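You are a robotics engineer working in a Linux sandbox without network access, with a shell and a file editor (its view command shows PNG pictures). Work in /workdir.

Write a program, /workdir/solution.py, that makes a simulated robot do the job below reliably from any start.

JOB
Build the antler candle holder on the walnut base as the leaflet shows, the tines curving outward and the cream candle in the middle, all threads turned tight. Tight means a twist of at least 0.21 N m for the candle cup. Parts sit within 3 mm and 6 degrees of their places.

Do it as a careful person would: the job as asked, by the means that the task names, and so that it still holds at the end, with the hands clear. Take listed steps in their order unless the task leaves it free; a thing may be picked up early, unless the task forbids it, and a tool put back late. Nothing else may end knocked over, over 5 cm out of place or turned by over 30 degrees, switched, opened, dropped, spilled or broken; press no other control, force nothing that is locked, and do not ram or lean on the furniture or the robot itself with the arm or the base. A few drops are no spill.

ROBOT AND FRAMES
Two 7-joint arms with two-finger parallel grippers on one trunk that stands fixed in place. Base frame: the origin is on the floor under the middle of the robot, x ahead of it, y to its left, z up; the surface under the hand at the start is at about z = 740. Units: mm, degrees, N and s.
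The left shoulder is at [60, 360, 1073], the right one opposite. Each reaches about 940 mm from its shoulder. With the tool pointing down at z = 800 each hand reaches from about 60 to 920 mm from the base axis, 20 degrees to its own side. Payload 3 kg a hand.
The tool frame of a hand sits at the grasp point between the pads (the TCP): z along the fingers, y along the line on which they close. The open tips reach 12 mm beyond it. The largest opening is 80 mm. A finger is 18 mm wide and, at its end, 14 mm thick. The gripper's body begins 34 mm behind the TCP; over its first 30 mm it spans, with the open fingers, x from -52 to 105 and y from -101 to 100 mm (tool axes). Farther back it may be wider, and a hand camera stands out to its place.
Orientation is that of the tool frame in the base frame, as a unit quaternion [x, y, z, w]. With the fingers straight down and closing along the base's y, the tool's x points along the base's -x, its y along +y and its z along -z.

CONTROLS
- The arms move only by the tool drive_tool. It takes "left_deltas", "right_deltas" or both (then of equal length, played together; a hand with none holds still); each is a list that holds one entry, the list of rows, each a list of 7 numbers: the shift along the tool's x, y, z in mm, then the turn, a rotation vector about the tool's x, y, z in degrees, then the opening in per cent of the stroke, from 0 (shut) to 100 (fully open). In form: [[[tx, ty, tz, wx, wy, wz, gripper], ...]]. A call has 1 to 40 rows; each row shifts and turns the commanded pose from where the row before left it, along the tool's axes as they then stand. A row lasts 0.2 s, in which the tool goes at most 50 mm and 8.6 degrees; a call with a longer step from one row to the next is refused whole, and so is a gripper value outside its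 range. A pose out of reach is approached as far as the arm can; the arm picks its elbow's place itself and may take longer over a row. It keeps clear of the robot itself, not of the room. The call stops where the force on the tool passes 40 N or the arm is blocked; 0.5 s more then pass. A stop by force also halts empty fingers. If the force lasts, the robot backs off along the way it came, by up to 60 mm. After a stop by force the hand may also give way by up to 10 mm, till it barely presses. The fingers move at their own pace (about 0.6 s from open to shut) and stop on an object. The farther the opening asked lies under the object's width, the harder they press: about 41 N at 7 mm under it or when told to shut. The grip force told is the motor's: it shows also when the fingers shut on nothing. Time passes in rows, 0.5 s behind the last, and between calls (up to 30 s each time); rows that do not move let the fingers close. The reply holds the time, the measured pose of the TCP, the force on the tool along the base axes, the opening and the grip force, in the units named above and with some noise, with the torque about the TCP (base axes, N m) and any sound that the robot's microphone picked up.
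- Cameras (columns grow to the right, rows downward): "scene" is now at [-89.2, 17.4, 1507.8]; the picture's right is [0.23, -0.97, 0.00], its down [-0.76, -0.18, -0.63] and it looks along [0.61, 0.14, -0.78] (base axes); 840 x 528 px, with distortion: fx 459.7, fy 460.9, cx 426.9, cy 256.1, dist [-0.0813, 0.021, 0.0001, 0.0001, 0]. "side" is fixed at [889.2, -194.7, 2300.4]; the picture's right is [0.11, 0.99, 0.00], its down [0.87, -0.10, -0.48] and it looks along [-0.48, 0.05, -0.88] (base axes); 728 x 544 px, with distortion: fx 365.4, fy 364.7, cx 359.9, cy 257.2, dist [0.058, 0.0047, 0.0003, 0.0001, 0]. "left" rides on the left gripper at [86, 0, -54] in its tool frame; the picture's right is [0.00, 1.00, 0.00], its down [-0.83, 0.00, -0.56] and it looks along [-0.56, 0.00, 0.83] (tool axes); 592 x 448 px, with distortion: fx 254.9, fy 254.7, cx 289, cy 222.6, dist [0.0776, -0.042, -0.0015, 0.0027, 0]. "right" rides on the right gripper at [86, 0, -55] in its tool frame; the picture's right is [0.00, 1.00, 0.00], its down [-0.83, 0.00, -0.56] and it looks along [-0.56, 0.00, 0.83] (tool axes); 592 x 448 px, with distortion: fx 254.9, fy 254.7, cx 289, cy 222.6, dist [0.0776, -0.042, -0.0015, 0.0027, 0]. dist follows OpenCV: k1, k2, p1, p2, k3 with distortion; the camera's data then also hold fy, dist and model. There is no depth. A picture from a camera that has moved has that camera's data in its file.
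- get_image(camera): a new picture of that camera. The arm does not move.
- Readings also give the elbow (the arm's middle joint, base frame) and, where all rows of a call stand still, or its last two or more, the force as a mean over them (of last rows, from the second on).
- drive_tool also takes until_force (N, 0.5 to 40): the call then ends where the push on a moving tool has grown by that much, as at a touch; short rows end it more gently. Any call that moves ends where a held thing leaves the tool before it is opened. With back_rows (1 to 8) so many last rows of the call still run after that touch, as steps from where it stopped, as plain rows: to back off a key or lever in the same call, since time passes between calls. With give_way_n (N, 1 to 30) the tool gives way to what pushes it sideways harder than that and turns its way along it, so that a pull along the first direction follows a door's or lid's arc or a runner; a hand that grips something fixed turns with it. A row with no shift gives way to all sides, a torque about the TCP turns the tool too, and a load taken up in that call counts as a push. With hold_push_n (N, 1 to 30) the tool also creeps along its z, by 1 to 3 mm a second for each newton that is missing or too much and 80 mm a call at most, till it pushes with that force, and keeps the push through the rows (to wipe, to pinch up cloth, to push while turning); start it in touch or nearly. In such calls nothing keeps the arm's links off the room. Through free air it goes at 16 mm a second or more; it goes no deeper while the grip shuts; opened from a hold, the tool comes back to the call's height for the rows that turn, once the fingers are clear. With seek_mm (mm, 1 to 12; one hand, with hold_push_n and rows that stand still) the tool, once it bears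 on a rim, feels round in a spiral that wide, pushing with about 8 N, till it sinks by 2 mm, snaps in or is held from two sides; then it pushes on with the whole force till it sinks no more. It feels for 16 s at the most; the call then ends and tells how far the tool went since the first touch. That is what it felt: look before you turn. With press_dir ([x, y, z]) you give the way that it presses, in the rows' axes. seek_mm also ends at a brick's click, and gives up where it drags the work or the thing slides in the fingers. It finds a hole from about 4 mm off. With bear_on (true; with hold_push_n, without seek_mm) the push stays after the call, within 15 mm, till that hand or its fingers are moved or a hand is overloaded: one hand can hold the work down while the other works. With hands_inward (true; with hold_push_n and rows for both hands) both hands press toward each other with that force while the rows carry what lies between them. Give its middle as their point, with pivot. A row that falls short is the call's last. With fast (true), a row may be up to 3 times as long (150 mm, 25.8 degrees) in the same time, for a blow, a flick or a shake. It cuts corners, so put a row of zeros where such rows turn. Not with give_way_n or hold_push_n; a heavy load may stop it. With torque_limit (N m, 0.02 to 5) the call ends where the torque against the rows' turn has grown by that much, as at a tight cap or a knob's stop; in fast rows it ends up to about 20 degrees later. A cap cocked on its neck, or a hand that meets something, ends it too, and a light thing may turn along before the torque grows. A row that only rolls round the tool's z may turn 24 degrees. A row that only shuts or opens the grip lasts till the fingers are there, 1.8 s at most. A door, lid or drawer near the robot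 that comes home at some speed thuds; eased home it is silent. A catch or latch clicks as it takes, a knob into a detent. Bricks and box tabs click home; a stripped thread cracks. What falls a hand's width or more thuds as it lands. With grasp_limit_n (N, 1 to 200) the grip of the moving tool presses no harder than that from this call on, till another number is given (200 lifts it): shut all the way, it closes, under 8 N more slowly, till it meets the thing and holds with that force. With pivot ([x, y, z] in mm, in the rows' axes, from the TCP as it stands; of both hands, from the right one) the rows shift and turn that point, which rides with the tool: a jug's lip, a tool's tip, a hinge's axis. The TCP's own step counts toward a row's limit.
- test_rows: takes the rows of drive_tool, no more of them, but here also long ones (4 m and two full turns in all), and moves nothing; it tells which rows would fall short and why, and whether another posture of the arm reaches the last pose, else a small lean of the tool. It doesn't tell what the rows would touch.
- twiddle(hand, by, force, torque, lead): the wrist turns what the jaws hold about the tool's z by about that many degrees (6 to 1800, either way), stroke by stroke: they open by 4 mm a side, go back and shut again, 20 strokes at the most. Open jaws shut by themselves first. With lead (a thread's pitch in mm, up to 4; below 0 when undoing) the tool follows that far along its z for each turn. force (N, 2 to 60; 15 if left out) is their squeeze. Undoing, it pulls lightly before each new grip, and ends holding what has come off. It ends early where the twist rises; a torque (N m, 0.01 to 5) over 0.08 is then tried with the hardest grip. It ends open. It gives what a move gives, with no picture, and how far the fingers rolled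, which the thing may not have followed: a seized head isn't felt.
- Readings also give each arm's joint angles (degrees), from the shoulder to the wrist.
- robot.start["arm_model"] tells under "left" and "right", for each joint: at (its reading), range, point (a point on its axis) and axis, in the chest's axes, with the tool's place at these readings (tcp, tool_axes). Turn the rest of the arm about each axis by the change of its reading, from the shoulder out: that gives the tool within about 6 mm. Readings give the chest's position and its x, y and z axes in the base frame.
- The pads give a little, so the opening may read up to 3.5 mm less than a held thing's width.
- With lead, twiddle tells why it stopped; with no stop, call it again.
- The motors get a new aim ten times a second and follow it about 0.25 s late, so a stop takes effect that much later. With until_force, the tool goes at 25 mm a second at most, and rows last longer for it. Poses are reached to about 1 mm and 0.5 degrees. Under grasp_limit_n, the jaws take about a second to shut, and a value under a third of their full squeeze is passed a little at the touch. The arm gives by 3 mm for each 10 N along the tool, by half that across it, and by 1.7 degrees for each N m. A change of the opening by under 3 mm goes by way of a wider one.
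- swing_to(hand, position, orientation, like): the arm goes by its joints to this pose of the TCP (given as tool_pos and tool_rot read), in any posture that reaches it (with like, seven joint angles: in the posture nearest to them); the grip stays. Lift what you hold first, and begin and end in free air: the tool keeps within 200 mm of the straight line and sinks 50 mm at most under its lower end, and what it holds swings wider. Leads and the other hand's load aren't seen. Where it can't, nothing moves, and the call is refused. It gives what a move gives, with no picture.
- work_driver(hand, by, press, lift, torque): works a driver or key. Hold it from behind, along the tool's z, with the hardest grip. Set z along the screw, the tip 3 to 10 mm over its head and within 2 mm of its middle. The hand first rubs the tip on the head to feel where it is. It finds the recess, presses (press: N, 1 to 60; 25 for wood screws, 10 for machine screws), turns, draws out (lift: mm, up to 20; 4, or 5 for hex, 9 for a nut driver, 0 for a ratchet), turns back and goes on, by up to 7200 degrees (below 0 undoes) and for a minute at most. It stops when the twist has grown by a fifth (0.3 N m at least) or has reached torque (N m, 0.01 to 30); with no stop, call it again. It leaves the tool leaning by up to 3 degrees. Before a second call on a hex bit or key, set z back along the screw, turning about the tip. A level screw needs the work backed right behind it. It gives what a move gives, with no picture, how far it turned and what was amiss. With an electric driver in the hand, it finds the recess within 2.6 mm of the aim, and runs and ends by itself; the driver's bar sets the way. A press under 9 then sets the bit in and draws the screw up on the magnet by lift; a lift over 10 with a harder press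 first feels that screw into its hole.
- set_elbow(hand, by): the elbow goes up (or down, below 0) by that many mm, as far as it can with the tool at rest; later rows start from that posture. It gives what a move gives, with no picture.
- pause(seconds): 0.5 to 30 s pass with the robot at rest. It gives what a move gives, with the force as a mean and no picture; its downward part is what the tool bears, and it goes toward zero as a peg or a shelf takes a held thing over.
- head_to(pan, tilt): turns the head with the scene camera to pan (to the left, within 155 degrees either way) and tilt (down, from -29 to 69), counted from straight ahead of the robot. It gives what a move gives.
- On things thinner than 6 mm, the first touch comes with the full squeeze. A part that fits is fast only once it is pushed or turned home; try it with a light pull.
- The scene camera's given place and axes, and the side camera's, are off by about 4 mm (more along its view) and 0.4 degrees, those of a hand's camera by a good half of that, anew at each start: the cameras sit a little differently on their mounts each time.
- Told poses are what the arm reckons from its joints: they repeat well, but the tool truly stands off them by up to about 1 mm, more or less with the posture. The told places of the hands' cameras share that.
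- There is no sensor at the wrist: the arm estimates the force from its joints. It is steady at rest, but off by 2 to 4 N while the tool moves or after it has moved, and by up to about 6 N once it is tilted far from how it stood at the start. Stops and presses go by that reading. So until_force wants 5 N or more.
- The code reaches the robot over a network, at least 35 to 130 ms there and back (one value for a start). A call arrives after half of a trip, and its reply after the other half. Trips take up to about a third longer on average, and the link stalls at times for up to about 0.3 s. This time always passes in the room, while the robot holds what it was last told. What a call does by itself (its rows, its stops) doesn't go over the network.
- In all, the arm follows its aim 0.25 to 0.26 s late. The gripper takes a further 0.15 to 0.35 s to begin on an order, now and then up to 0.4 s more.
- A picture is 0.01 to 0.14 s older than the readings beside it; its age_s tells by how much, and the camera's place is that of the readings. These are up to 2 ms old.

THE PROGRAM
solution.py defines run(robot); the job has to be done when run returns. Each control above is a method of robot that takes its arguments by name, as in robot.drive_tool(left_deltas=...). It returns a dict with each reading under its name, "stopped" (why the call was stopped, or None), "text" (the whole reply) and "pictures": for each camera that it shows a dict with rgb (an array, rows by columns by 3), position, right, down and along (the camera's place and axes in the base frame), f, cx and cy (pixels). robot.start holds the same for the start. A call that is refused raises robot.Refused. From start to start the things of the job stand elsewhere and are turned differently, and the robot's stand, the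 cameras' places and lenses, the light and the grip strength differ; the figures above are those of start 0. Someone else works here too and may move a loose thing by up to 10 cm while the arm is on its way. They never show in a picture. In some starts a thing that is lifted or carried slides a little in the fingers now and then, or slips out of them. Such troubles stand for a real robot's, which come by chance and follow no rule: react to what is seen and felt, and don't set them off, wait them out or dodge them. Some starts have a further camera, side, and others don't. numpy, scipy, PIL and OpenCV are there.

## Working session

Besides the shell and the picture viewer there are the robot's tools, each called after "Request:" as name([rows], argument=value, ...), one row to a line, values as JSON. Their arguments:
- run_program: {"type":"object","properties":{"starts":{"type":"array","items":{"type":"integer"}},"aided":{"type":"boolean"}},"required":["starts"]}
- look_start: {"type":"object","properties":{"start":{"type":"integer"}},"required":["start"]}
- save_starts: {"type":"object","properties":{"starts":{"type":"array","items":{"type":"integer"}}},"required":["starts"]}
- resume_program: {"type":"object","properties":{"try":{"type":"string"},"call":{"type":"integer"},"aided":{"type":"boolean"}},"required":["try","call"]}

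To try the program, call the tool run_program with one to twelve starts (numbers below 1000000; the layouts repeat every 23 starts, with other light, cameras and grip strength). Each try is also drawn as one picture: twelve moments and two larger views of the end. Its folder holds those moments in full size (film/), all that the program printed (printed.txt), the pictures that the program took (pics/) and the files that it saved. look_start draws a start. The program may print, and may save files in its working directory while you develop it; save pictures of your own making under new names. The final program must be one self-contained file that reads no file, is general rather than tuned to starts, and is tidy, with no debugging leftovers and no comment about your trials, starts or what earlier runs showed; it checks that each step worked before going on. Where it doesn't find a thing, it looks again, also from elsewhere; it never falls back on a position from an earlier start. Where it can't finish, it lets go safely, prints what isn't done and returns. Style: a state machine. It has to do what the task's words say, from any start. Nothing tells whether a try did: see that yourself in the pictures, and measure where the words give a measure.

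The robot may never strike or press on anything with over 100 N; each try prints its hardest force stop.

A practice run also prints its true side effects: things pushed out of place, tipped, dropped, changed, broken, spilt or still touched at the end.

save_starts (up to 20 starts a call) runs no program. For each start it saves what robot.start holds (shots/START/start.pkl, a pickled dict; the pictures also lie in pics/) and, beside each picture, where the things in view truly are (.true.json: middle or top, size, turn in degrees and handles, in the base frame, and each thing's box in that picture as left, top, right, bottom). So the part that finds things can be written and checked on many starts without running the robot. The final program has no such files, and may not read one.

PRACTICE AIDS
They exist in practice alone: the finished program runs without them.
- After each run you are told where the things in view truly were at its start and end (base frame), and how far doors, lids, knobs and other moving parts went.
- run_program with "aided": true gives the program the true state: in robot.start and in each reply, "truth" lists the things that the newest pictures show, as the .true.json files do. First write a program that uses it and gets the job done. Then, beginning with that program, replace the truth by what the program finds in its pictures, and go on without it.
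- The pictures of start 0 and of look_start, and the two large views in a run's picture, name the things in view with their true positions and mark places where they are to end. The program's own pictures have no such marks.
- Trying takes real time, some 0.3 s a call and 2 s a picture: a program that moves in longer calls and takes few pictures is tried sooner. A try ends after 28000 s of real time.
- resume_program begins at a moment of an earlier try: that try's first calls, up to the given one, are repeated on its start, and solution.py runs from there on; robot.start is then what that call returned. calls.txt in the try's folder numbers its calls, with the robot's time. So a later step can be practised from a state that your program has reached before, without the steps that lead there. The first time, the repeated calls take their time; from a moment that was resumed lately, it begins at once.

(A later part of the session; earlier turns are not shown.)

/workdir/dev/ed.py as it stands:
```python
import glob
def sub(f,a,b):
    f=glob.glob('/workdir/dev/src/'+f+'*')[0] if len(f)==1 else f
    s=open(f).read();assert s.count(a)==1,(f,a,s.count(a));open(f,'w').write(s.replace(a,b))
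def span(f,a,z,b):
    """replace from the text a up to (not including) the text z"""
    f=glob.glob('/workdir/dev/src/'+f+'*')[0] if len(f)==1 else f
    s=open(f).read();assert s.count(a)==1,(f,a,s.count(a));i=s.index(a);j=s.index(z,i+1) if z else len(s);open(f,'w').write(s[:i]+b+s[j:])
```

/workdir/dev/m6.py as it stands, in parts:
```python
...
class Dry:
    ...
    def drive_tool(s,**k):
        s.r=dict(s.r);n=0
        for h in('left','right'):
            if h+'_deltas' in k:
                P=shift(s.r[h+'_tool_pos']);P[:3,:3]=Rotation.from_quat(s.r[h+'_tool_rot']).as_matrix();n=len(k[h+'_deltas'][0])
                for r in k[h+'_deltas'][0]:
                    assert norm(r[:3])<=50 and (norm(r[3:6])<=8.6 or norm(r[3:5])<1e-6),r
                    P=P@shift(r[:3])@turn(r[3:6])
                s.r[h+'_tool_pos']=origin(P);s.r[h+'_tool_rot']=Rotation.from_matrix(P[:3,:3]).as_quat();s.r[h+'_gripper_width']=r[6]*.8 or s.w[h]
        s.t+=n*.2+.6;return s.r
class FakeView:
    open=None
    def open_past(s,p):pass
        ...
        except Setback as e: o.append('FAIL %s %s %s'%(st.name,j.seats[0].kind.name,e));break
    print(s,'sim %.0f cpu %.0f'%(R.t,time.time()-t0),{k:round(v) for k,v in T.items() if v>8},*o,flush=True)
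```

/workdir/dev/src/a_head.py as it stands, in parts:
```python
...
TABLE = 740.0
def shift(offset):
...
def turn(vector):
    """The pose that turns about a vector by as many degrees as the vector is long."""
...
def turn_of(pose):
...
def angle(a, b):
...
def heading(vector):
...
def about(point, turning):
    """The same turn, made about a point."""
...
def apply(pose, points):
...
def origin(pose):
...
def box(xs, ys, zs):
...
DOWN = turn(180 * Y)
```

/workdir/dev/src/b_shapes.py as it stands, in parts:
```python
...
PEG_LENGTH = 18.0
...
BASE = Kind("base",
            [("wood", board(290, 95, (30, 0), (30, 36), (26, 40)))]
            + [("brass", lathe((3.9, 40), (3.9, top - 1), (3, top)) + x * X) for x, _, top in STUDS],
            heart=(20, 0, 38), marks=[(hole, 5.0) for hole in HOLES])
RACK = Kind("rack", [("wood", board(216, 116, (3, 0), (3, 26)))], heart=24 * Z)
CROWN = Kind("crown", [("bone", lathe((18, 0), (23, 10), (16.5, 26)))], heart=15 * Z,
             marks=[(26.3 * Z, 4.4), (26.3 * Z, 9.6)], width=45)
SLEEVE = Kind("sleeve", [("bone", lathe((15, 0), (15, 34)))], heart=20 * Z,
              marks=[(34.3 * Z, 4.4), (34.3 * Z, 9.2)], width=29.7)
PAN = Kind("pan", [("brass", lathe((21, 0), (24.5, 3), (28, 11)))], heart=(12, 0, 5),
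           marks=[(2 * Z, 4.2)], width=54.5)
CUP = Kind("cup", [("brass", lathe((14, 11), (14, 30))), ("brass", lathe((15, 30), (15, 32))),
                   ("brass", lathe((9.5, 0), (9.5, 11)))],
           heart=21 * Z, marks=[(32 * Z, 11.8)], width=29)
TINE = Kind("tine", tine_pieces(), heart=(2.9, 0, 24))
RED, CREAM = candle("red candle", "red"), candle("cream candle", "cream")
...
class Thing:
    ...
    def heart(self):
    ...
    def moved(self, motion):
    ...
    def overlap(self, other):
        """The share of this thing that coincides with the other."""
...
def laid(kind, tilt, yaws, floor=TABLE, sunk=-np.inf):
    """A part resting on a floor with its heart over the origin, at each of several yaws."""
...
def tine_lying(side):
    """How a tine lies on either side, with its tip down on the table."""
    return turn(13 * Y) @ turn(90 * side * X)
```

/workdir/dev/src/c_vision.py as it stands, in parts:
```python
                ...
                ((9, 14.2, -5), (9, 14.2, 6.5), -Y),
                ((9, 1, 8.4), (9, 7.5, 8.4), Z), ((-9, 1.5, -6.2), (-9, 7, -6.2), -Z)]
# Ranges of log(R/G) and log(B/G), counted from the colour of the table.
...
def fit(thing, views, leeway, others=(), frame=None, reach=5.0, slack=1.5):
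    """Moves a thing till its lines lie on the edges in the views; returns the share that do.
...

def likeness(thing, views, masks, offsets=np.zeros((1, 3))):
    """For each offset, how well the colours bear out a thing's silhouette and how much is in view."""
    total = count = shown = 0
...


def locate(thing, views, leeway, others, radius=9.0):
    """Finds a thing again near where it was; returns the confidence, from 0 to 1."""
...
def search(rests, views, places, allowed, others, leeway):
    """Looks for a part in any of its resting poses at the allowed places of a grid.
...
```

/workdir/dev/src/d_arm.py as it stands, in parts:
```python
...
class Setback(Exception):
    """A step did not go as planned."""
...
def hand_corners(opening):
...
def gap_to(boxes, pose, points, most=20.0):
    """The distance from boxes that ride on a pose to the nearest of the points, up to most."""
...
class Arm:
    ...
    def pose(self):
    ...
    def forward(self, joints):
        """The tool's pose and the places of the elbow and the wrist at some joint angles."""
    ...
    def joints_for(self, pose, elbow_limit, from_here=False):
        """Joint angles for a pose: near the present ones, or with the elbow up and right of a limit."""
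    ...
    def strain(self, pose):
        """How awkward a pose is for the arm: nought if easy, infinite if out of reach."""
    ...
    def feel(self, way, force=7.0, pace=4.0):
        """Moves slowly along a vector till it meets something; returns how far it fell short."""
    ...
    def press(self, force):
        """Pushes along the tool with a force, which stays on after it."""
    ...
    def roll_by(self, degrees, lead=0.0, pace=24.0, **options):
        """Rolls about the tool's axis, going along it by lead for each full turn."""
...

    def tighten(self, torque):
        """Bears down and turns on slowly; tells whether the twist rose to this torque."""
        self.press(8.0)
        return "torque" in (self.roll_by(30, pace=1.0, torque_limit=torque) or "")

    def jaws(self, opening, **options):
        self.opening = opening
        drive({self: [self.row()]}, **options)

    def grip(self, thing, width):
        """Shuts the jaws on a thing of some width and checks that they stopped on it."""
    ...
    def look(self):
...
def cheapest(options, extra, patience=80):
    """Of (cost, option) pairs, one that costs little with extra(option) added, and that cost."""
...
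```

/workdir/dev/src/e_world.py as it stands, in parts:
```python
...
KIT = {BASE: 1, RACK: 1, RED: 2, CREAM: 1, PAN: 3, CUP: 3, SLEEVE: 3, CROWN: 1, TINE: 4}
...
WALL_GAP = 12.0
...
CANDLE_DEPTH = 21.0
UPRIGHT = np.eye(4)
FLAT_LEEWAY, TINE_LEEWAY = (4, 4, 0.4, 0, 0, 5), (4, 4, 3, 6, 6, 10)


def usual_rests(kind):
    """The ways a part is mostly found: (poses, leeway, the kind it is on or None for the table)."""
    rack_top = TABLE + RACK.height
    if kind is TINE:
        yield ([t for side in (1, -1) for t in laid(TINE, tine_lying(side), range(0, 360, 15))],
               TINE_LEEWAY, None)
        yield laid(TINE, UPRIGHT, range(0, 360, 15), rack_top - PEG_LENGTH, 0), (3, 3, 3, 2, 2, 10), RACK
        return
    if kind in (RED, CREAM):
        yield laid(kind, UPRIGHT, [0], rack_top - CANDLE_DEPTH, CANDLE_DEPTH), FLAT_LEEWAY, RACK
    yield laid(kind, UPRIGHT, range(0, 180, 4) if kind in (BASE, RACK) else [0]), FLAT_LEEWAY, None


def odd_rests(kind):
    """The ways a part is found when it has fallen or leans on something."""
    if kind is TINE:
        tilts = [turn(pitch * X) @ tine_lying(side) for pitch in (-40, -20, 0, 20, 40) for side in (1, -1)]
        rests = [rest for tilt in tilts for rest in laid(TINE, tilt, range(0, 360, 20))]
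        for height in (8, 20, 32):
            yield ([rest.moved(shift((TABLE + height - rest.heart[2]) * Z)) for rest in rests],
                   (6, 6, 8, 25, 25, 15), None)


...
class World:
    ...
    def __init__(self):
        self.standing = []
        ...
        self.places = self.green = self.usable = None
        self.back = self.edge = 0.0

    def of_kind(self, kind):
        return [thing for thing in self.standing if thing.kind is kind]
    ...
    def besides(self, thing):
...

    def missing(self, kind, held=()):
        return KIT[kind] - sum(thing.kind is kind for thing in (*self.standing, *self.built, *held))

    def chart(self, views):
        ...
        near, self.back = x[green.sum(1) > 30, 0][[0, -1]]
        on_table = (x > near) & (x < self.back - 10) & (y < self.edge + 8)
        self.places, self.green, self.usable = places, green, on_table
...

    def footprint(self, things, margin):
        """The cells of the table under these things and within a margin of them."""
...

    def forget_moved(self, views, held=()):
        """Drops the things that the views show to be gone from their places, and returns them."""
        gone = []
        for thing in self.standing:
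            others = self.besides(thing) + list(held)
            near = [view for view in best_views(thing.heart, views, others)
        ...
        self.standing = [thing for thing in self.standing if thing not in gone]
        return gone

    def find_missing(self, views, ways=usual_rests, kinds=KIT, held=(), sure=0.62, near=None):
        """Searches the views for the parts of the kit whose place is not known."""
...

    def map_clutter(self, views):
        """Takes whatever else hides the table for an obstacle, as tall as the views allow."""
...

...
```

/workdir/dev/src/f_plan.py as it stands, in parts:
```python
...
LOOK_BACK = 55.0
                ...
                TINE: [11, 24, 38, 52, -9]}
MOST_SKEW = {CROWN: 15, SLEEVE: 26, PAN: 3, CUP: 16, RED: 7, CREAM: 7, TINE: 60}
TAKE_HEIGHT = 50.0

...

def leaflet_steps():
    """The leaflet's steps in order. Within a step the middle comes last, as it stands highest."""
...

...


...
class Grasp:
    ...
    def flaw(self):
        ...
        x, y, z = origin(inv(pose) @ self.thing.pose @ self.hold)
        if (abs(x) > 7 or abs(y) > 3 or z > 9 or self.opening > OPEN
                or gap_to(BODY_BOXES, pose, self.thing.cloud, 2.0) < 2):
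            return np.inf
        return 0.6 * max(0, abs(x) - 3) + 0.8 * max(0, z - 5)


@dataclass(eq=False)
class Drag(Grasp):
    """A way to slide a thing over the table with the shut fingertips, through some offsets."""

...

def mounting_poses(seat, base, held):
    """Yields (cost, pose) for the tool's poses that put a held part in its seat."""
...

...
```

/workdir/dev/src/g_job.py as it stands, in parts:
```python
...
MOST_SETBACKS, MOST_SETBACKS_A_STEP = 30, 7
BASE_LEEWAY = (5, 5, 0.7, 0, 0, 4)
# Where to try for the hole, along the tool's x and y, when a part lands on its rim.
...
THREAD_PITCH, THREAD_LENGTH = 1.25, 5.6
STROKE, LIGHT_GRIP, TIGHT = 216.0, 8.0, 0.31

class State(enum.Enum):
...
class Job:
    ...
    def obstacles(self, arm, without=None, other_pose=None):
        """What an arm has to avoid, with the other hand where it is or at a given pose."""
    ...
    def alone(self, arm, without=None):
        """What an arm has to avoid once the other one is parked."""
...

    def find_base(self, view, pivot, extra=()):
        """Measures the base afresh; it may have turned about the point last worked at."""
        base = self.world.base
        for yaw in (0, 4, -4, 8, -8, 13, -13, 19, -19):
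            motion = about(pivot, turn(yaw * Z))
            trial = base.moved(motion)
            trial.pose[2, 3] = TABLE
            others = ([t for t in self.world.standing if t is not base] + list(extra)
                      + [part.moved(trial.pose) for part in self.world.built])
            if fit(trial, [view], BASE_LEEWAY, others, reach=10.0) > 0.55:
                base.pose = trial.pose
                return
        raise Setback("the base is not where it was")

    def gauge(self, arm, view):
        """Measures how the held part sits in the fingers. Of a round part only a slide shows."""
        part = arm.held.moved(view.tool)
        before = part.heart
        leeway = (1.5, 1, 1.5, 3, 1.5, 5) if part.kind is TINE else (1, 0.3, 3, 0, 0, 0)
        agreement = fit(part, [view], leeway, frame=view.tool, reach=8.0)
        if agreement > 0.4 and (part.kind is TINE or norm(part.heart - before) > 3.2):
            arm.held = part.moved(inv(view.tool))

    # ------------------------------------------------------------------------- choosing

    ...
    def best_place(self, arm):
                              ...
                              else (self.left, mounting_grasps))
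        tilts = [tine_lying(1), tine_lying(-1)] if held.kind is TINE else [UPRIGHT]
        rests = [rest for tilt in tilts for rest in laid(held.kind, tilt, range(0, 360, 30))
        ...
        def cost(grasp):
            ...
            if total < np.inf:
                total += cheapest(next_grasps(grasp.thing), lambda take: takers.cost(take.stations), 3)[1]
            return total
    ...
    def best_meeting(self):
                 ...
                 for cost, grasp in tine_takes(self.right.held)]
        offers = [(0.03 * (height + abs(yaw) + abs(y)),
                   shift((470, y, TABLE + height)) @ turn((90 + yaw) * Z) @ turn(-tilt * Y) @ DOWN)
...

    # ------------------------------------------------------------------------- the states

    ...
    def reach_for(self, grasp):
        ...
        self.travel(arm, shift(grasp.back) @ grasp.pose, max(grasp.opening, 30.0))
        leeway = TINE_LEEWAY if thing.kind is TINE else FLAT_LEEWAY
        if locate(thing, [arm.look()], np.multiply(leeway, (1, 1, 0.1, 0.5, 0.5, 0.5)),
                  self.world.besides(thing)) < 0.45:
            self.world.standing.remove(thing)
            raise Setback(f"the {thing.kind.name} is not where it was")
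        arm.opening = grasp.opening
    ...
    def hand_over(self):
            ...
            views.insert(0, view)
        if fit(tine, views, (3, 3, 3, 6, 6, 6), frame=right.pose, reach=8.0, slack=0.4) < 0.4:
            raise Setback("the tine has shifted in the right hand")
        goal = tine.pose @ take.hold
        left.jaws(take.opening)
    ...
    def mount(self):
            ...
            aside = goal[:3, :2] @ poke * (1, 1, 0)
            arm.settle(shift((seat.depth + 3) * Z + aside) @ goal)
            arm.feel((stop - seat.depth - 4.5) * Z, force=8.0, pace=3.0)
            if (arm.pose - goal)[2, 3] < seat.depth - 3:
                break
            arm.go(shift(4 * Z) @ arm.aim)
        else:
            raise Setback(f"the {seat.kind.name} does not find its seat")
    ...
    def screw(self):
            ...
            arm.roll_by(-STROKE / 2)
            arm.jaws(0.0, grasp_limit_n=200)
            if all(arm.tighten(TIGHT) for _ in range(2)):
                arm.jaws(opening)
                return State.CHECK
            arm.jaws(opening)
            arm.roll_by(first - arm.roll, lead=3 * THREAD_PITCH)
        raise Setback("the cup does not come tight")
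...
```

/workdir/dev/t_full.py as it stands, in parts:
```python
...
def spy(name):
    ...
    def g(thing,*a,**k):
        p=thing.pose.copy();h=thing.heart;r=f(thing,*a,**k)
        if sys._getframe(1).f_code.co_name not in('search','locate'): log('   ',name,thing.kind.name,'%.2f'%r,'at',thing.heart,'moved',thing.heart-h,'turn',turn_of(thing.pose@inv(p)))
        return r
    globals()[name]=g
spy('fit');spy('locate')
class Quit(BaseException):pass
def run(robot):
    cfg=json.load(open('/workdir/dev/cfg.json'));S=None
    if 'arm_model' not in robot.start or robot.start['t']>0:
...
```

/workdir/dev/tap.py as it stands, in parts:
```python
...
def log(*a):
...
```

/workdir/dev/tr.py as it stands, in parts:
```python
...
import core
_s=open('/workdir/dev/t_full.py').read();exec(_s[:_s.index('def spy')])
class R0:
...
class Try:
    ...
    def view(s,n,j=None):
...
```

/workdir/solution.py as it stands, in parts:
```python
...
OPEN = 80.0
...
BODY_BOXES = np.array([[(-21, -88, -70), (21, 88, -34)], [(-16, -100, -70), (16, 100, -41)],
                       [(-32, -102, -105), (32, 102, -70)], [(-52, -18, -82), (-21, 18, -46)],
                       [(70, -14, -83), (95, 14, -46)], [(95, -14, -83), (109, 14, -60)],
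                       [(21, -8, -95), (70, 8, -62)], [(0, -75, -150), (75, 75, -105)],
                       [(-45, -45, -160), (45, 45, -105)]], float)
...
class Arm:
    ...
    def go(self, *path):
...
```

```bash
cd /workdir/dev; python - <<'E'
from ed import *
sub('b','turn(13 * Y) @ turn(90 * side * X)','turn(8.5 * Y) @ turn(91.8 * side * X)')
sub('c','((9, 1, 8.4), (9, 7.5, 8.4), Z), ((-9, 1.5, -6.2), (-9, 7, -6.2), -Z)','((9, 1, 8.9), (9, 7.5, 8.9), Z), ((-9, 1.5, -5.7), (-9, 7, -5.7), -Z)')
sub('e','FLAT_LEEWAY, TINE_LEEWAY = (4, 4, 0.4, 0, 0, 5), (4, 4, 3, 6, 6, 10)','FLAT_LEEWAY, FREE_LEEWAY = (4, 4, 0.1, 0, 0, 8), (6, 6, 8, 25, 25, 15)')
span('e','def usual_rests','def leaflet','''def usual_rests(kind):
    """The ways a part is mostly found: (poses, leeway, the kind it is on or None for the table)."""
    rack_top, yaws = TABLE + RACK.height, range(0, 360, 15)
    if kind is TINE:
        yield laid(TINE, tine_lying(1), yaws) + laid(TINE, tine_lying(-1), yaws), FLAT_LEEWAY, None
        yield laid(TINE, UPRIGHT, yaws, rack_top - PEG_LENGTH, 0), FLAT_LEEWAY, RACK
        return
    if kind in (RED, CREAM):
        yield laid(kind, UPRIGHT, [0], rack_top - CANDLE_DEPTH, CANDLE_DEPTH), FLAT_LEEWAY, RACK
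    yield laid(kind, UPRIGHT, range(0, 180, 4) if kind in (BASE, RACK) else [0]), FLAT_LEEWAY, None


def odd_rests(kind):
    """The ways a part is found when it has fallen or leans on something."""
    if kind is TINE:
        tilts = [turn(pitch * X) @ tine_lying(side) for pitch in (-40, -20, 0, 20, 40) for side in (1, -1)]
        rests = [rest for tilt in tilts for rest in laid(TINE, tilt, range(0, 360, 20))]
        for height in (8, 20, 32):
            yield [rest.moved(shift((TABLE + height - rest.heart[2]) * Z)) for rest in rests], FREE_LEEWAY, None


''')
span('g','        leeway = TINE_LEEWAY if','            self.world.standing.remove(thing)\n            raise Setback(f"the {thing.kind.name} is not where','''        if locate(thing, [arm.look()], FLAT_LEEWAY, self.world.besides(thing)) < 0.45:
''')
span('g','    def find_base','    def gauge','''    def find_base(self, view, pivot, extra=()):
        """Measures the base afresh; it may have turned about the point last worked at."""
        base, trials = self.world.base, []
        for yaw in (0, 4, -4, 8, -8, 13, -13, 19, -19):
            trial = base.moved(about(pivot, turn(yaw * Z)))
            others = ([t for t in self.world.standing if t is not base] + list(extra)
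                      + [part.moved(trial.pose) for part in self.world.built])
            trials.append((fit(trial, [view], BASE_LEEWAY, others, reach=10.0), trial))
            if trials[-1][0] > 0.6:
                break
        agreement, trial = max(trials, key=lambda pair: pair[0])
        if agreement < 0.42:
            raise Setback("the base is not where it was")
        base.pose = shift((TABLE - trial.pose[2, 3]) * Z) @ trial.pose

''')
sub('g','BASE_LEEWAY = (5, 5, 0.7, 0, 0, 4)','BASE_LEEWAY = (5, 5, 0.1, 0, 0, 4)')
span('g','    def gauge','    # ------------------------------------------------------------------------- choosing','''    def gauge(self, arm, view):
        """Sees whether the held part has slid in the fingers, and by how much."""
        expected = arm.held.moved(view.tool)
        slides = [expected.moved(shift(slide * Z)) for slide in (0, -6, 6, -12)]
        agreement, part = best_fit(slides, [view], (1, 1, 3, 0.5, 0.5, 0), frame=view.tool, reach=7.0)
        if agreement > 0.4 and norm(part.heart - expected.heart) > 3:
            arm.held = part.moved(inv(view.tool))

''')
sub('c','def likeness(','''def best_fit(guesses, *arguments, **options):
    """Fits several guesses of a thing, the likeliest first; returns the best (agreement, thing)."""
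    return max(((fit(thing, *arguments, **options) - 0.02 * rank, thing) for rank, thing in enumerate(guesses)),
               key=lambda pair: pair[0])


def likeness(''')
sub('g','''        if fit(tine, views, (3, 3, 3, 6, 6, 6), frame=right.pose, reach=8.0, slack=0.4) < 0.4:
            raise Setback("the tine has shifted in the right hand")
''','''        slips = [shift(slide * X) for slide in (0, 7, -7)] + [turn(pivot * Y) for pivot in (10, -10)]
        agreement, tine = best_fit([right.held.moved(right.pose @ slip) for slip in slips], views,
                                   (3, 3, 3, 0.2, 3, 2), frame=right.pose, reach=8.0, slack=0.4)
        if agreement < 0.4:
            raise Setback("the tine has shifted in the right hand")
''')
span('g','        offers = [(0.03','    # ------------------------------------------------------------------------- the states','''        offers = [shift(place) @ turn(yaw * Z) @ turn(-tilt * Y) @ DOWN
                  for place in box((480, 560, 640), (-120, -40, 40), TABLE + np.array([130, 190, 250]))
                  for yaw in (90, 65, 45) for tilt in (60, 45)]
        tine, rights = self.right.held.pose, self.alone(self.right)

        def cost(option):
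            offer, take = option
            total = rights.cost([(offer, 40), (offer @ shift(-70 * Z), 40)])
            if total < np.inf:
                stations = [(offer @ tine @ take.hold @ shift(-back * Z), take.opening) for back in (0, 25, LOOK_BACK)]
                total += self.obstacles(self.left, other_pose=offer).cost(stations)
            return total

        return cheapest([(own + 0.01 * norm(origin(offer) - origin(self.right.pose)) + self.right.strain(offer)
                          + self.left.strain(offer @ tine @ take.hold), (offer, take))
                         for offer in offers for own, take in takes], cost, 20)[0]

''')
span('g','        tilts = [tine_lying(1)','        handy =','''        for share in (1, 0.5):
            tilts = [tine_lying(share), tine_lying(-share)] if held.kind is TINE else [UPRIGHT]
            rests = [rest for tilt in tilts for rest in laid(held.kind, tilt, range(0, 360, 30))
                     if (rest.pose @ inv(held.pose))[2, 2] < -0.4]
            if rests:
                break
''')
sub('g','total += cheapest(next_grasps(grasp.thing), lambda take: takers.cost(take.stations), 3)[1]','total += min(30, cheapest(next_grasps(grasp.thing), lambda take: takers.cost(take.stations), 3)[1])')
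sub('g','''            arm.feel((stop - seat.depth - 4.5) * Z, force=8.0, pace=3.0)
            if (arm.pose - goal)[2, 3] < seat.depth - 3:
                break
            arm.go(shift(4 * Z) @ arm.aim)
''','''            arm.feel((stop - seat.depth - 7) * Z, force=8.0, pace=3.0)
            entered = seat.depth - (arm.pose - goal)[2, 3]
            if entered > np.clip(0.6 * (seat.depth - stop), 3, 10):
                break
            arm.go(shift((max(0, entered) + 4) * Z) @ arm.aim)
''')
sub('g','shift((seat.depth + 3) * Z + aside)','shift((seat.depth + 4) * Z + aside)')
sub('g','''            arm.jaws(0.0, grasp_limit_n=200)
            if all(arm.tighten(TIGHT) for _ in range(2)):
                arm.jaws(opening)
                return State.CHECK
            arm.jaws(opening)
''','''            arm.tighten(FULL_TWIST)
            if arm.tighten(PROOF_TWIST):
                return State.CHECK
''')
sub('g','STROKE, LIGHT_GRIP, TIGHT = 216.0, 8.0, 0.31','STROKE, LIGHT_GRIP = 216.0, 8.0\nFULL_TWIST, PROOF_TWIST = 0.34, 0.24')
span('d','    def tighten','    def jaws','''    def tighten(self, torque):
        """Grips hard, bears down, turns on slowly and lets go; tells whether the twist got this high."""
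        opening = self.opening
        self.jaws(0.0, grasp_limit_n=200)
        self.press(6.0)
        stopped = self.roll_by(16, pace=1.0, torque_limit=torque)
        self.jaws(opening)
        return "torque" in (stopped or "")

''')
sub('t_full.py',"not in('search','locate')","not in('search','locate','best_fit')")
sub('t_full.py',"spy('fit');spy('locate')","""spy('fit');spy('locate')
_bf=best_fit
def best_fit(G,*a,**k):
    p=G[0].pose.copy();h=G[0].heart;r,t=_bf(G,*a,**k);log('    best',t.kind.name,'#%d %.2f'%(G.index(t),r),'moved',t.heart-h,'turn',turn_of(t.pose@inv(p)));return r,t""")
sub('m6.py',"class FakeView","""    def swing_to(s,hand,position,orientation,like):
        s.t+=.7+abs(np.subtract(like,s.r[hand+'_joint angles'])).max()/40
        s.r=dict(s.r,**{hand+'_tool_pos':position,hand+'_tool_rot':orientation,hand+'_joint angles':like});return s.r
class FakeView""")
sub('m6.py',"        s.t+=n*.2+.6","""        for h in('left','right'):
            if h+'_deltas' in k and n>1:
                a=getattr(j,h);a.reading=s.r;q=a.joints_for(a.pose,0,True);s.r[h+'_joint angles']=q
                if h=='left':s.ey=max(getattr(s,'ey',0),a.forward(q)[1][1]-j.world.edge+546)
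        s.t+=n*.2+.6""")
sub('m6.py',"print(s,'sim %.0f cpu %.0f'%(R.t,","print(s,'ey %.0f sim %.0f cpu %.0f'%(R.ey,R.t,")
E
timeout 500 python m6.py 2 15 3 2>&1 | tail -8 & timeout 500 python m6.py 13 18 10 2>&1 | tail -8; wait
```

```text
2 ey 426 sim 635 cpu 32 {'PICK': 10} pan:r cup:r tin:l tin:l15 tin:l15 tin:lo17
15 ey 373 sim 453 cpu 36 {'CHOO': 11, 'SET_': 10} sle:r DRAGpan:r30 pan:r tin:r45 tin:l30 tin:l24o12 tin:l FAIL SET_DOWN tine there is no free place for the tine
3 ey 386 sim 647 cpu 49 {'CHOO': 11, 'PICK': 13, 'MOUN': 9, 'SET_': 9} sle:r15 pan:r15 tin:l tin:l15 tin:l10o15 tin:l22o20
13 ey 402 sim 665 cpu 51 {'CHOO': 12, 'PICK': 14, 'SET_': 9, 'MOUN': 9} cro:l15 sle:r pan:r9o8g4 tin:l15 tin:l30 tin:l12o11g5 tin:l4o45
18 ey 402 sim 536 cpu 62 {'CHOO': 30, 'PICK': 11, 'SET_': 10} sle:r17o12g4 pan:r pan:r15 tin:l15 tin:l16o34 tin:l27o40 tin:l34o50g2 FAIL SET_DOWN tine there is no free place for the tine
10 ey 394 sim 646 cpu 52 {'CHOO': 17, 'PICK': 11, 'MOUN': 8, 'SET_': 8} cup:r tin:l15 tin:l15 tin:l17o10 tin:l7o31g4
```

```bash
cd /workdir/dev; python - <<'E'
from ed import *
span('e','def usual_rests','def leaflet','''def usual_rests(kind):
    """The ways a part is mostly found: (poses, leeway, the kind it is on or None for the table)."""
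    rack_top, yaws = TABLE + RACK.height, range(0, 360, 15)
    if kind is TINE:
        yield laid(TINE, tine_lying(1), yaws) + laid(TINE, tine_lying(-1), yaws), FLAT_LEEWAY, None
        yield laid(TINE, UPRIGHT, yaws, rack_top - PEG_LENGTH, 0), FLAT_LEEWAY, RACK
        return
    if kind in (RED, CREAM):
        yield laid(kind, UPRIGHT, [0], rack_top - CANDLE_DEPTH, CANDLE_DEPTH), FLAT_LEEWAY, RACK
    yield laid(kind, UPRIGHT, range(0, 180, 4) if kind in (BASE, RACK) else [0]), FLAT_LEEWAY, None


def fallen_rests(kind):
    """The usual ways, and those in which a part lies on the table after a fall."""
    yield from usual_rests(kind)
    if kind in (SLEEVE, CUP, RED, CREAM):
        yield laid(kind, turn(90 * X), range(0, 360, 15)), FLAT_LEEWAY, None
    if kind in (CROWN, PAN, CUP):
        yield laid(kind, turn(180 * X), [0]), FLAT_LEEWAY, None


def odd_rests(kind):
    """All ways, with those in which a part leans on something or lies on it."""
    yield from fallen_rests(kind)
    if kind is TINE:
        tilts = [turn(pitch * X) @ tine_lying(side) for pitch in (-45, -20, 0, 20, 45) for side in (1, -1)]
    else:
        tilts = [turn(pitch * X) for pitch in ((0, 30, 60) if kind in (PAN, CROWN) else (0, 65, 90, 115))]
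    rests = [rest for tilt in tilts for rest in laid(kind, tilt, range(0, 360, 20))]
    for height in (8, 22, 36, 50):
        yield [rest.moved(shift((TABLE + height - rest.heart[2]) * Z)) for rest in rests], FREE_LEEWAY, None


''')
span('e','    def find_missing','    def map_clutter','''    def suspects(self, kind, views, ways, near=None):
        """Where the views may show a part that is not known yet: (confidence, thing), the best first."""
        found = []
        for rests, leeway, support in ways(kind):
            allowed = self.footprint(self.of_kind(support), 0) if support else self.usable
            bearers = (BASE, RACK) if leeway is FREE_LEEWAY else (support,)
            allowed = allowed & ~self.footprint([t for t in self.things if t.kind not in bearers], 0)
            if near is not None:
                allowed &= norm((self.places - near)[..., :2], axis=2) < 70
            found += [(confidence - 0.08 * (leeway is FREE_LEEWAY), thing) for confidence, thing
                      in search(rests, views, self.places, allowed, self.things, leeway)]
        return sorted(found, key=lambda find: -find[0])

    def is_new(self, thing):
        return all(thing.overlap(other) < 0.45 for other in self.things)

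    def find_missing(self, views, ways, kinds=KIT, near=None):
        """Searches the views for the parts of the kit whose place is not known."""
        for kind in (kind for kind in kinds if self.missing(kind)):
            for confidence, thing in self.suspects(kind, views, ways, near):
                if confidence > 0.62 and self.missing(kind) and self.is_new(thing):
                    if kind is BASE:
                        thing.pose = thing.pose @ turn(180 * (thing.pose[:3, 0] @ self.lengthwise < 0) * Z)
                        self.lengthwise = thing.pose[:3, 0]
                    self.standing.append(thing)

''')
sub('e','''    def missing(self, kind, held=()):
        return KIT[kind] - sum(thing.kind is kind for thing in (*self.standing, *self.built, *held))''','''    def missing(self, kind):
        return KIT[kind] - sum(thing.kind is kind for thing in self.standing + self.built)''')
sub('e','        self.back = self.edge = 0.0\n','        self.back = self.edge = 0.0\n        self.lengthwise = Y\n')
sub('e','def forget_moved(self, views, held=()):','def forget_moved(self, views):')
sub('e','to be gone from their places, and returns them.','to be gone from their places.')
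sub('e','self.besides(thing) + list(held)','self.besides(thing)')
sub('e','        return gone\n','')
sub('e','(y < self.edge + 8)','(y < self.edge + WALL_GAP)')
# planning
sub('f','TINE: 60}','TINE: 72}')
sub('f','''        if (abs(x) > 7 or abs(y) > 3 or z > 9 or self.opening > OPEN
                or gap_to(BODY_BOXES, pose, self.thing.cloud, 2.0) < 2):
            return np.inf
        return 0.6 * max(0, abs(x) - 3) + 0.8 * max(0, z - 5)
''','''        if (abs(x) > 7 or abs(y) > 3 or z > 9 or self.opening > OPEN
                or gap_to(BODY_BOXES, pose, self.thing.cloud, 2.0) < 2):
            return np.inf
        cost = 0.6 * max(0, abs(x) - 3) + 0.8 * max(0, z - 5)
        if self.thing.kind is TINE:
            ends = apply(inv(pose) @ self.thing.pose, TINE.corners)[:, 0]
            return cost if min(ends.max(), -ends.min()) > 20 * abs(self.hold[2, 1]) - 2 else np.inf
        return cost + 0.5 * max(0, angle(self.hold[:3, 2], -Z) - MOST_LEAN)
''')
sub('f','TAKE_HEIGHT = 50.0','TAKE_HEIGHT, MOST_LEAN = 50.0, 58.0')
sub('f','def mounting_poses','''def resting_lean(held):
    """The lean of the tool at which a held part comes nearest to the way it rests on the table."""
    x, _, z = held.axis
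    lean = np.degrees(np.arctan(z / x)) if held.kind is TINE else heading((-z, x))
    return np.clip(lean, -MOST_LEAN, MOST_LEAN)


def mounting_poses''')
E
python - <<'E'
from core import *
for l in(-60,-50,-45,-42,-35,45,58,65,75):
    print(l,apply(DOWN@turn(l*Y),hand_corners(40))[[*range(64)],2].min().round(1),apply(DOWN@turn(l*Y),hand_corners(40))[64:,2].min().round(1))
E
```

```text
-60 -12.0 -64.4
-50 -12.4 -44.9
-45 -12.4 -34.6
-42 -12.3 -29.4
-35 -12.1 -16.8
45 -12.4 -4.2
58 -12.1 -19.7
65 -11.7 -27.7
75 -10.9 -38.3
```

```bash
cd /workdir/dev; wc -l src/*; cat mk.sh; cat src/a_head.py src/b_shapes.py
```

```text
  117 src/a_head.py
  120 src/b_shapes.py
  287 src/c_vision.py
  396 src/d_arm.py
  187 src/e_world.py
  224 src/f_plan.py
  479 src/g_job.py
 1810 total
#!/bin/bash
cd /workdir; cat dev/src/*.py > solution.py
if [ $# -gt 0 ]; then cat dev/tap.py >> solution.py; for f in "$@"; do cat dev/t_$f.py >> solution.py; done; fi
python -c "import ast;ast.parse(open('solution.py').read())" && wc -l solution.py
"""Builds the antler candle holder on the walnut base, in the leaflet's order.

The left arm assembles. The right arm brings parts that are out of the left arm's reach and
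hands it the tines, which lie flat and have to be stood up. Everything is found with the two
hand cameras by fitting simple models of the parts to the pictures. The state machine is the
class Job at the end of the file.

Units are mm, degrees and N. A pose is a 4 x 4 matrix.
"""
import enum
import functools
import itertools
from dataclasses import dataclass

import cv2
import numpy as np
from numpy.linalg import inv, norm
from scipy import ndimage
from scipy.optimize import least_squares
from scipy.spatial import ConvexHull, cKDTree
from scipy.spatial.transform import Rotation

# ----------------------------------------------------------------------------- geometry

X, Y, Z = np.eye(3)
TABLE = 740.0


def shift(offset):
    pose = np.eye(4)
    pose[:3, 3] = offset
    return pose


def turn(vector):
    """The pose that turns about a vector by as many degrees as the vector is long."""
    pose = np.eye(4)
    pose[:3, :3] = cv2.Rodrigues(np.radians(np.asarray(vector, float)))[0]
    return pose


def turn_of(pose):
    return Rotation.from_matrix(pose[:3, :3]).as_rotvec(degrees=True)


def unit(vector):
    return vector / np.sqrt((vector * vector).sum(-1, keepdims=True) + 1e-18)


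def angle(a, b):
    return np.degrees(np.arctan2(norm(np.cross(a, b)), np.dot(a, b)))


def heading(vector):
    return np.degrees(np.arctan2(vector[1], vector[0]))


def wrap(degrees):
    return (degrees + 180) % 360 - 180


def tip_over(a, b):
    """The shortest turn that takes direction a to direction b."""
    axis = np.cross(a, b)
    return turn(angle(a, b) * (unit(axis) if norm(axis) > 1e-9 else X))


def about(point, turning):
    """The same turn, made about a point."""
    return shift(point) @ turning @ shift(-np.asarray(point))


def apply(pose, points):
    return np.asarray(points) @ pose[:3, :3].T + pose[:3, 3]


def origin(pose):
    return pose[:3, 3].copy()


def ring(radius, z, count=24):
    a = np.linspace(0, 2 * np.pi, count, endpoint=False)
    return np.c_[radius * np.cos(a), radius * np.sin(a), np.full(count, float(z))]


def lathe(*profile):
    """Corners of a convex round body from its (radius, height) pairs."""
    return np.vstack([ring(radius, z) for radius, z in profile])


def board(length, width, *profile):
    """Corners of a rounded board; the profile is that of its corners, widest first."""
    half = np.array([length, width, 0]) / 2 - profile[0][0] * (X + Y)
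    return np.vstack([lathe(*profile) + half * (a, b, 0) for a in (-1, 1) for b in (-1, 1)])


def box(xs, ys, zs):
    return np.array(list(itertools.product(xs, ys, zs)), float)


def grid(xs, ys, z):
    """Points of a level grid, as an array of rows by columns by 3."""
    return np.stack([*np.meshgrid(xs, ys, indexing="ij"), np.full((len(xs), len(ys)), z)], -1)


def skin(corners, spacing=4.0):
    """Points spread over the surface of a convex body."""
    points = []
    for a, b, c in corners[ConvexHull(corners).simplices]:
        steps = np.linspace(0, 1, int(max(norm(b - a), norm(c - a)) / spacing * 1.5) + 2)
        u, v = (g.reshape(-1, 1) for g in np.meshgrid(steps, steps))
        points.append((a + u * (b - a) + v * (c - a))[(u + v).ravel() < 1.001])
    points = np.vstack(points)
    return points[np.unique(np.round(points / spacing), axis=0, return_index=True)[1]]


DOWN = turn(180 * Y)


# ----------------------------------------------------------------------------- the parts

class Kind:
    """The shape of a kind of part, with z along its axis as it is mounted.

    pieces are convex bodies as (colour, corners). marks are circles that face up and are darker
    inside, as (centre, radius). heart is a point well inside, width what the jaws read on it.
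    """

    def __init__(self, name, pieces, heart, marks=(), width=0.0, spacing=4.0):
        self.name, self.pieces, self.marks, self.width = name, pieces, marks, width
        self.heart = np.array(heart, float)
        self.colour = pieces[0][0]
        self.corners = np.vstack([corners for _, corners in pieces])
        self.cloud = np.vstack([skin(corners, spacing) for _, corners in pieces])
        self.faces = [ConvexHull(corners).equations for _, corners in pieces]
        self.height = self.corners[:, 2].max()
        self.radius = norm(self.corners - self.heart, axis=1).max()


STUDS = np.array([(-100, 0, 87), (100, 0, 87), (0, 0, 113.0)])
HOLES = box((-50, 50), (-27, 27), (40,))
PEG_LENGTH = 18.0
# Along the tine from its shoulder to its tip: outward, up, radius.
TINE_LINE = np.array([(0, 0, 9.0), (0.6, 12, 8.8), (2.2, 24, 8.1), (5.4, 36, 7.3), (10.1, 47, 6.3),
                      (16.6, 57, 5.0), (24.2, 66, 3.4), (30.9, 73.4, 1.6)])


def tine_section(height):
    """The pose of the tine's cross-section at a height over its shoulder, and its radius."""
    out, up, radius = TINE_LINE.T
    slope = np.interp(height, up, np.r_[0, np.gradient(out, up)[1:]])
    centre = np.interp(height, up, out) * X + height * Z
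    thickness = np.interp(height, up, radius) if height >= 0 else 4.8
    return shift(centre) @ turn(np.degrees(np.arctan(slope)) * Y), thickness


def tine_pieces():
    rings = [apply(pose, ring(r, 0, 16)) for pose, r in map(tine_section, TINE_LINE[:, 1])]
    body = [("bone", np.vstack(pair)) for pair in zip(rings, rings[1:])]
    return body + [("bone", lathe((3.9, -PEG_LENGTH), (4.8, 1 - PEG_LENGTH), (4.8, 0)))]


def candle(name, colour):
    return Kind(name, [(colour, lathe((10, 0), (10.8, 1), (10.8, 67), (7.5, 73), (2, 77)))],
                heart=45 * Z, width=21.3)


BASE = Kind("base",
            [("wood", board(290, 95, (30, 0), (30, 36), (26, 40)))]
            + [("brass", lathe((3.9, 40), (3.9, top - 1), (3, top)) + x * X) for x, _, top in STUDS],
            heart=(20, 0, 38), marks=[(hole, 5.0) for hole in HOLES])
RACK = Kind("rack", [("wood", board(216, 116, (3, 0), (3, 26)))], heart=24 * Z)
CROWN = Kind("crown", [("bone", lathe((18, 0), (23, 10), (16.5, 26)))], heart=15 * Z,
             marks=[(26.3 * Z, 4.4), (26.3 * Z, 9.6)], width=45)
SLEEVE = Kind("sleeve", [("bone", lathe((15, 0), (15, 34)))], heart=20 * Z,
              marks=[(34.3 * Z, 4.4), (34.3 * Z, 9.2)], width=29.7)
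PAN = Kind("pan", [("brass", lathe((21, 0), (24.5, 3), (28, 11)))], heart=(12, 0, 5),
           marks=[(2 * Z, 4.2)], width=54.5)
CUP = Kind("cup", [("brass", lathe((14, 11), (14, 30))), ("brass", lathe((15, 30), (15, 32))),
                   ("brass", lathe((9.5, 0), (9.5, 11)))],
           heart=21 * Z, marks=[(32 * Z, 11.8)], width=29)
TINE = Kind("tine", tine_pieces(), heart=(2.9, 0, 24))
RED, CREAM = candle("red candle", "red"), candle("cream candle", "cream")


@dataclass(eq=False)
class Thing:
    """A part at a pose. What is below the height sunk, along its own axis, is in a hole."""

    kind: Kind
    pose: np.ndarray
    sunk: float = -np.inf

    @property
    def heart(self):
        return apply(self.pose, self.kind.heart)

    @property
    def axis(self):
        return self.pose[:3, 2]

    @property
    def cloud(self):
        return apply(self.pose, self.kind.cloud)

    @property
    def pieces(self):
        return [apply(self.pose, corners) for _, corners in self.kind.pieces]

    def moved(self, motion):
        return Thing(self.kind, motion @ self.pose, self.sunk)

    def pieces_before(self, point, eye):
        """The pieces that can come between the eye and what lies round a point."""
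        own_point, own_eye = apply(inv(self.pose), [point, eye])
        for corners, faces in zip(self.pieces, self.kind.faces):
            facing = faces[np.argmax(faces @ np.r_[own_point, 1]), :3]
            if corners[:, 2].min() > point[2] or facing @ (own_eye - own_point) < 0:
                yield corners

    def overlap(self, other):
        """The share of this thing that coincides with the other."""
        if norm(self.heart - other.heart) > 200:
            return 0.0
        return np.mean(cKDTree(other.cloud).query(self.cloud[::3])[0] < 5)


def laid(kind, tilt, yaws, floor=TABLE, sunk=-np.inf):
    """A part resting on a floor with its heart over the origin, at each of several yaws."""
    things = [Thing(kind, turn(yaw * Z) @ tilt, sunk) for yaw in yaws]
    return [t.moved(shift(np.r_[-t.heart[:2], floor - apply(t.pose, kind.corners)[:, 2].min()]))
            for t in things]


def tine_lying(side):
    """How a tine lies on either side, with its tip down on the table."""
    return turn(8.5 * Y) @ turn(91.8 * side * X)
```

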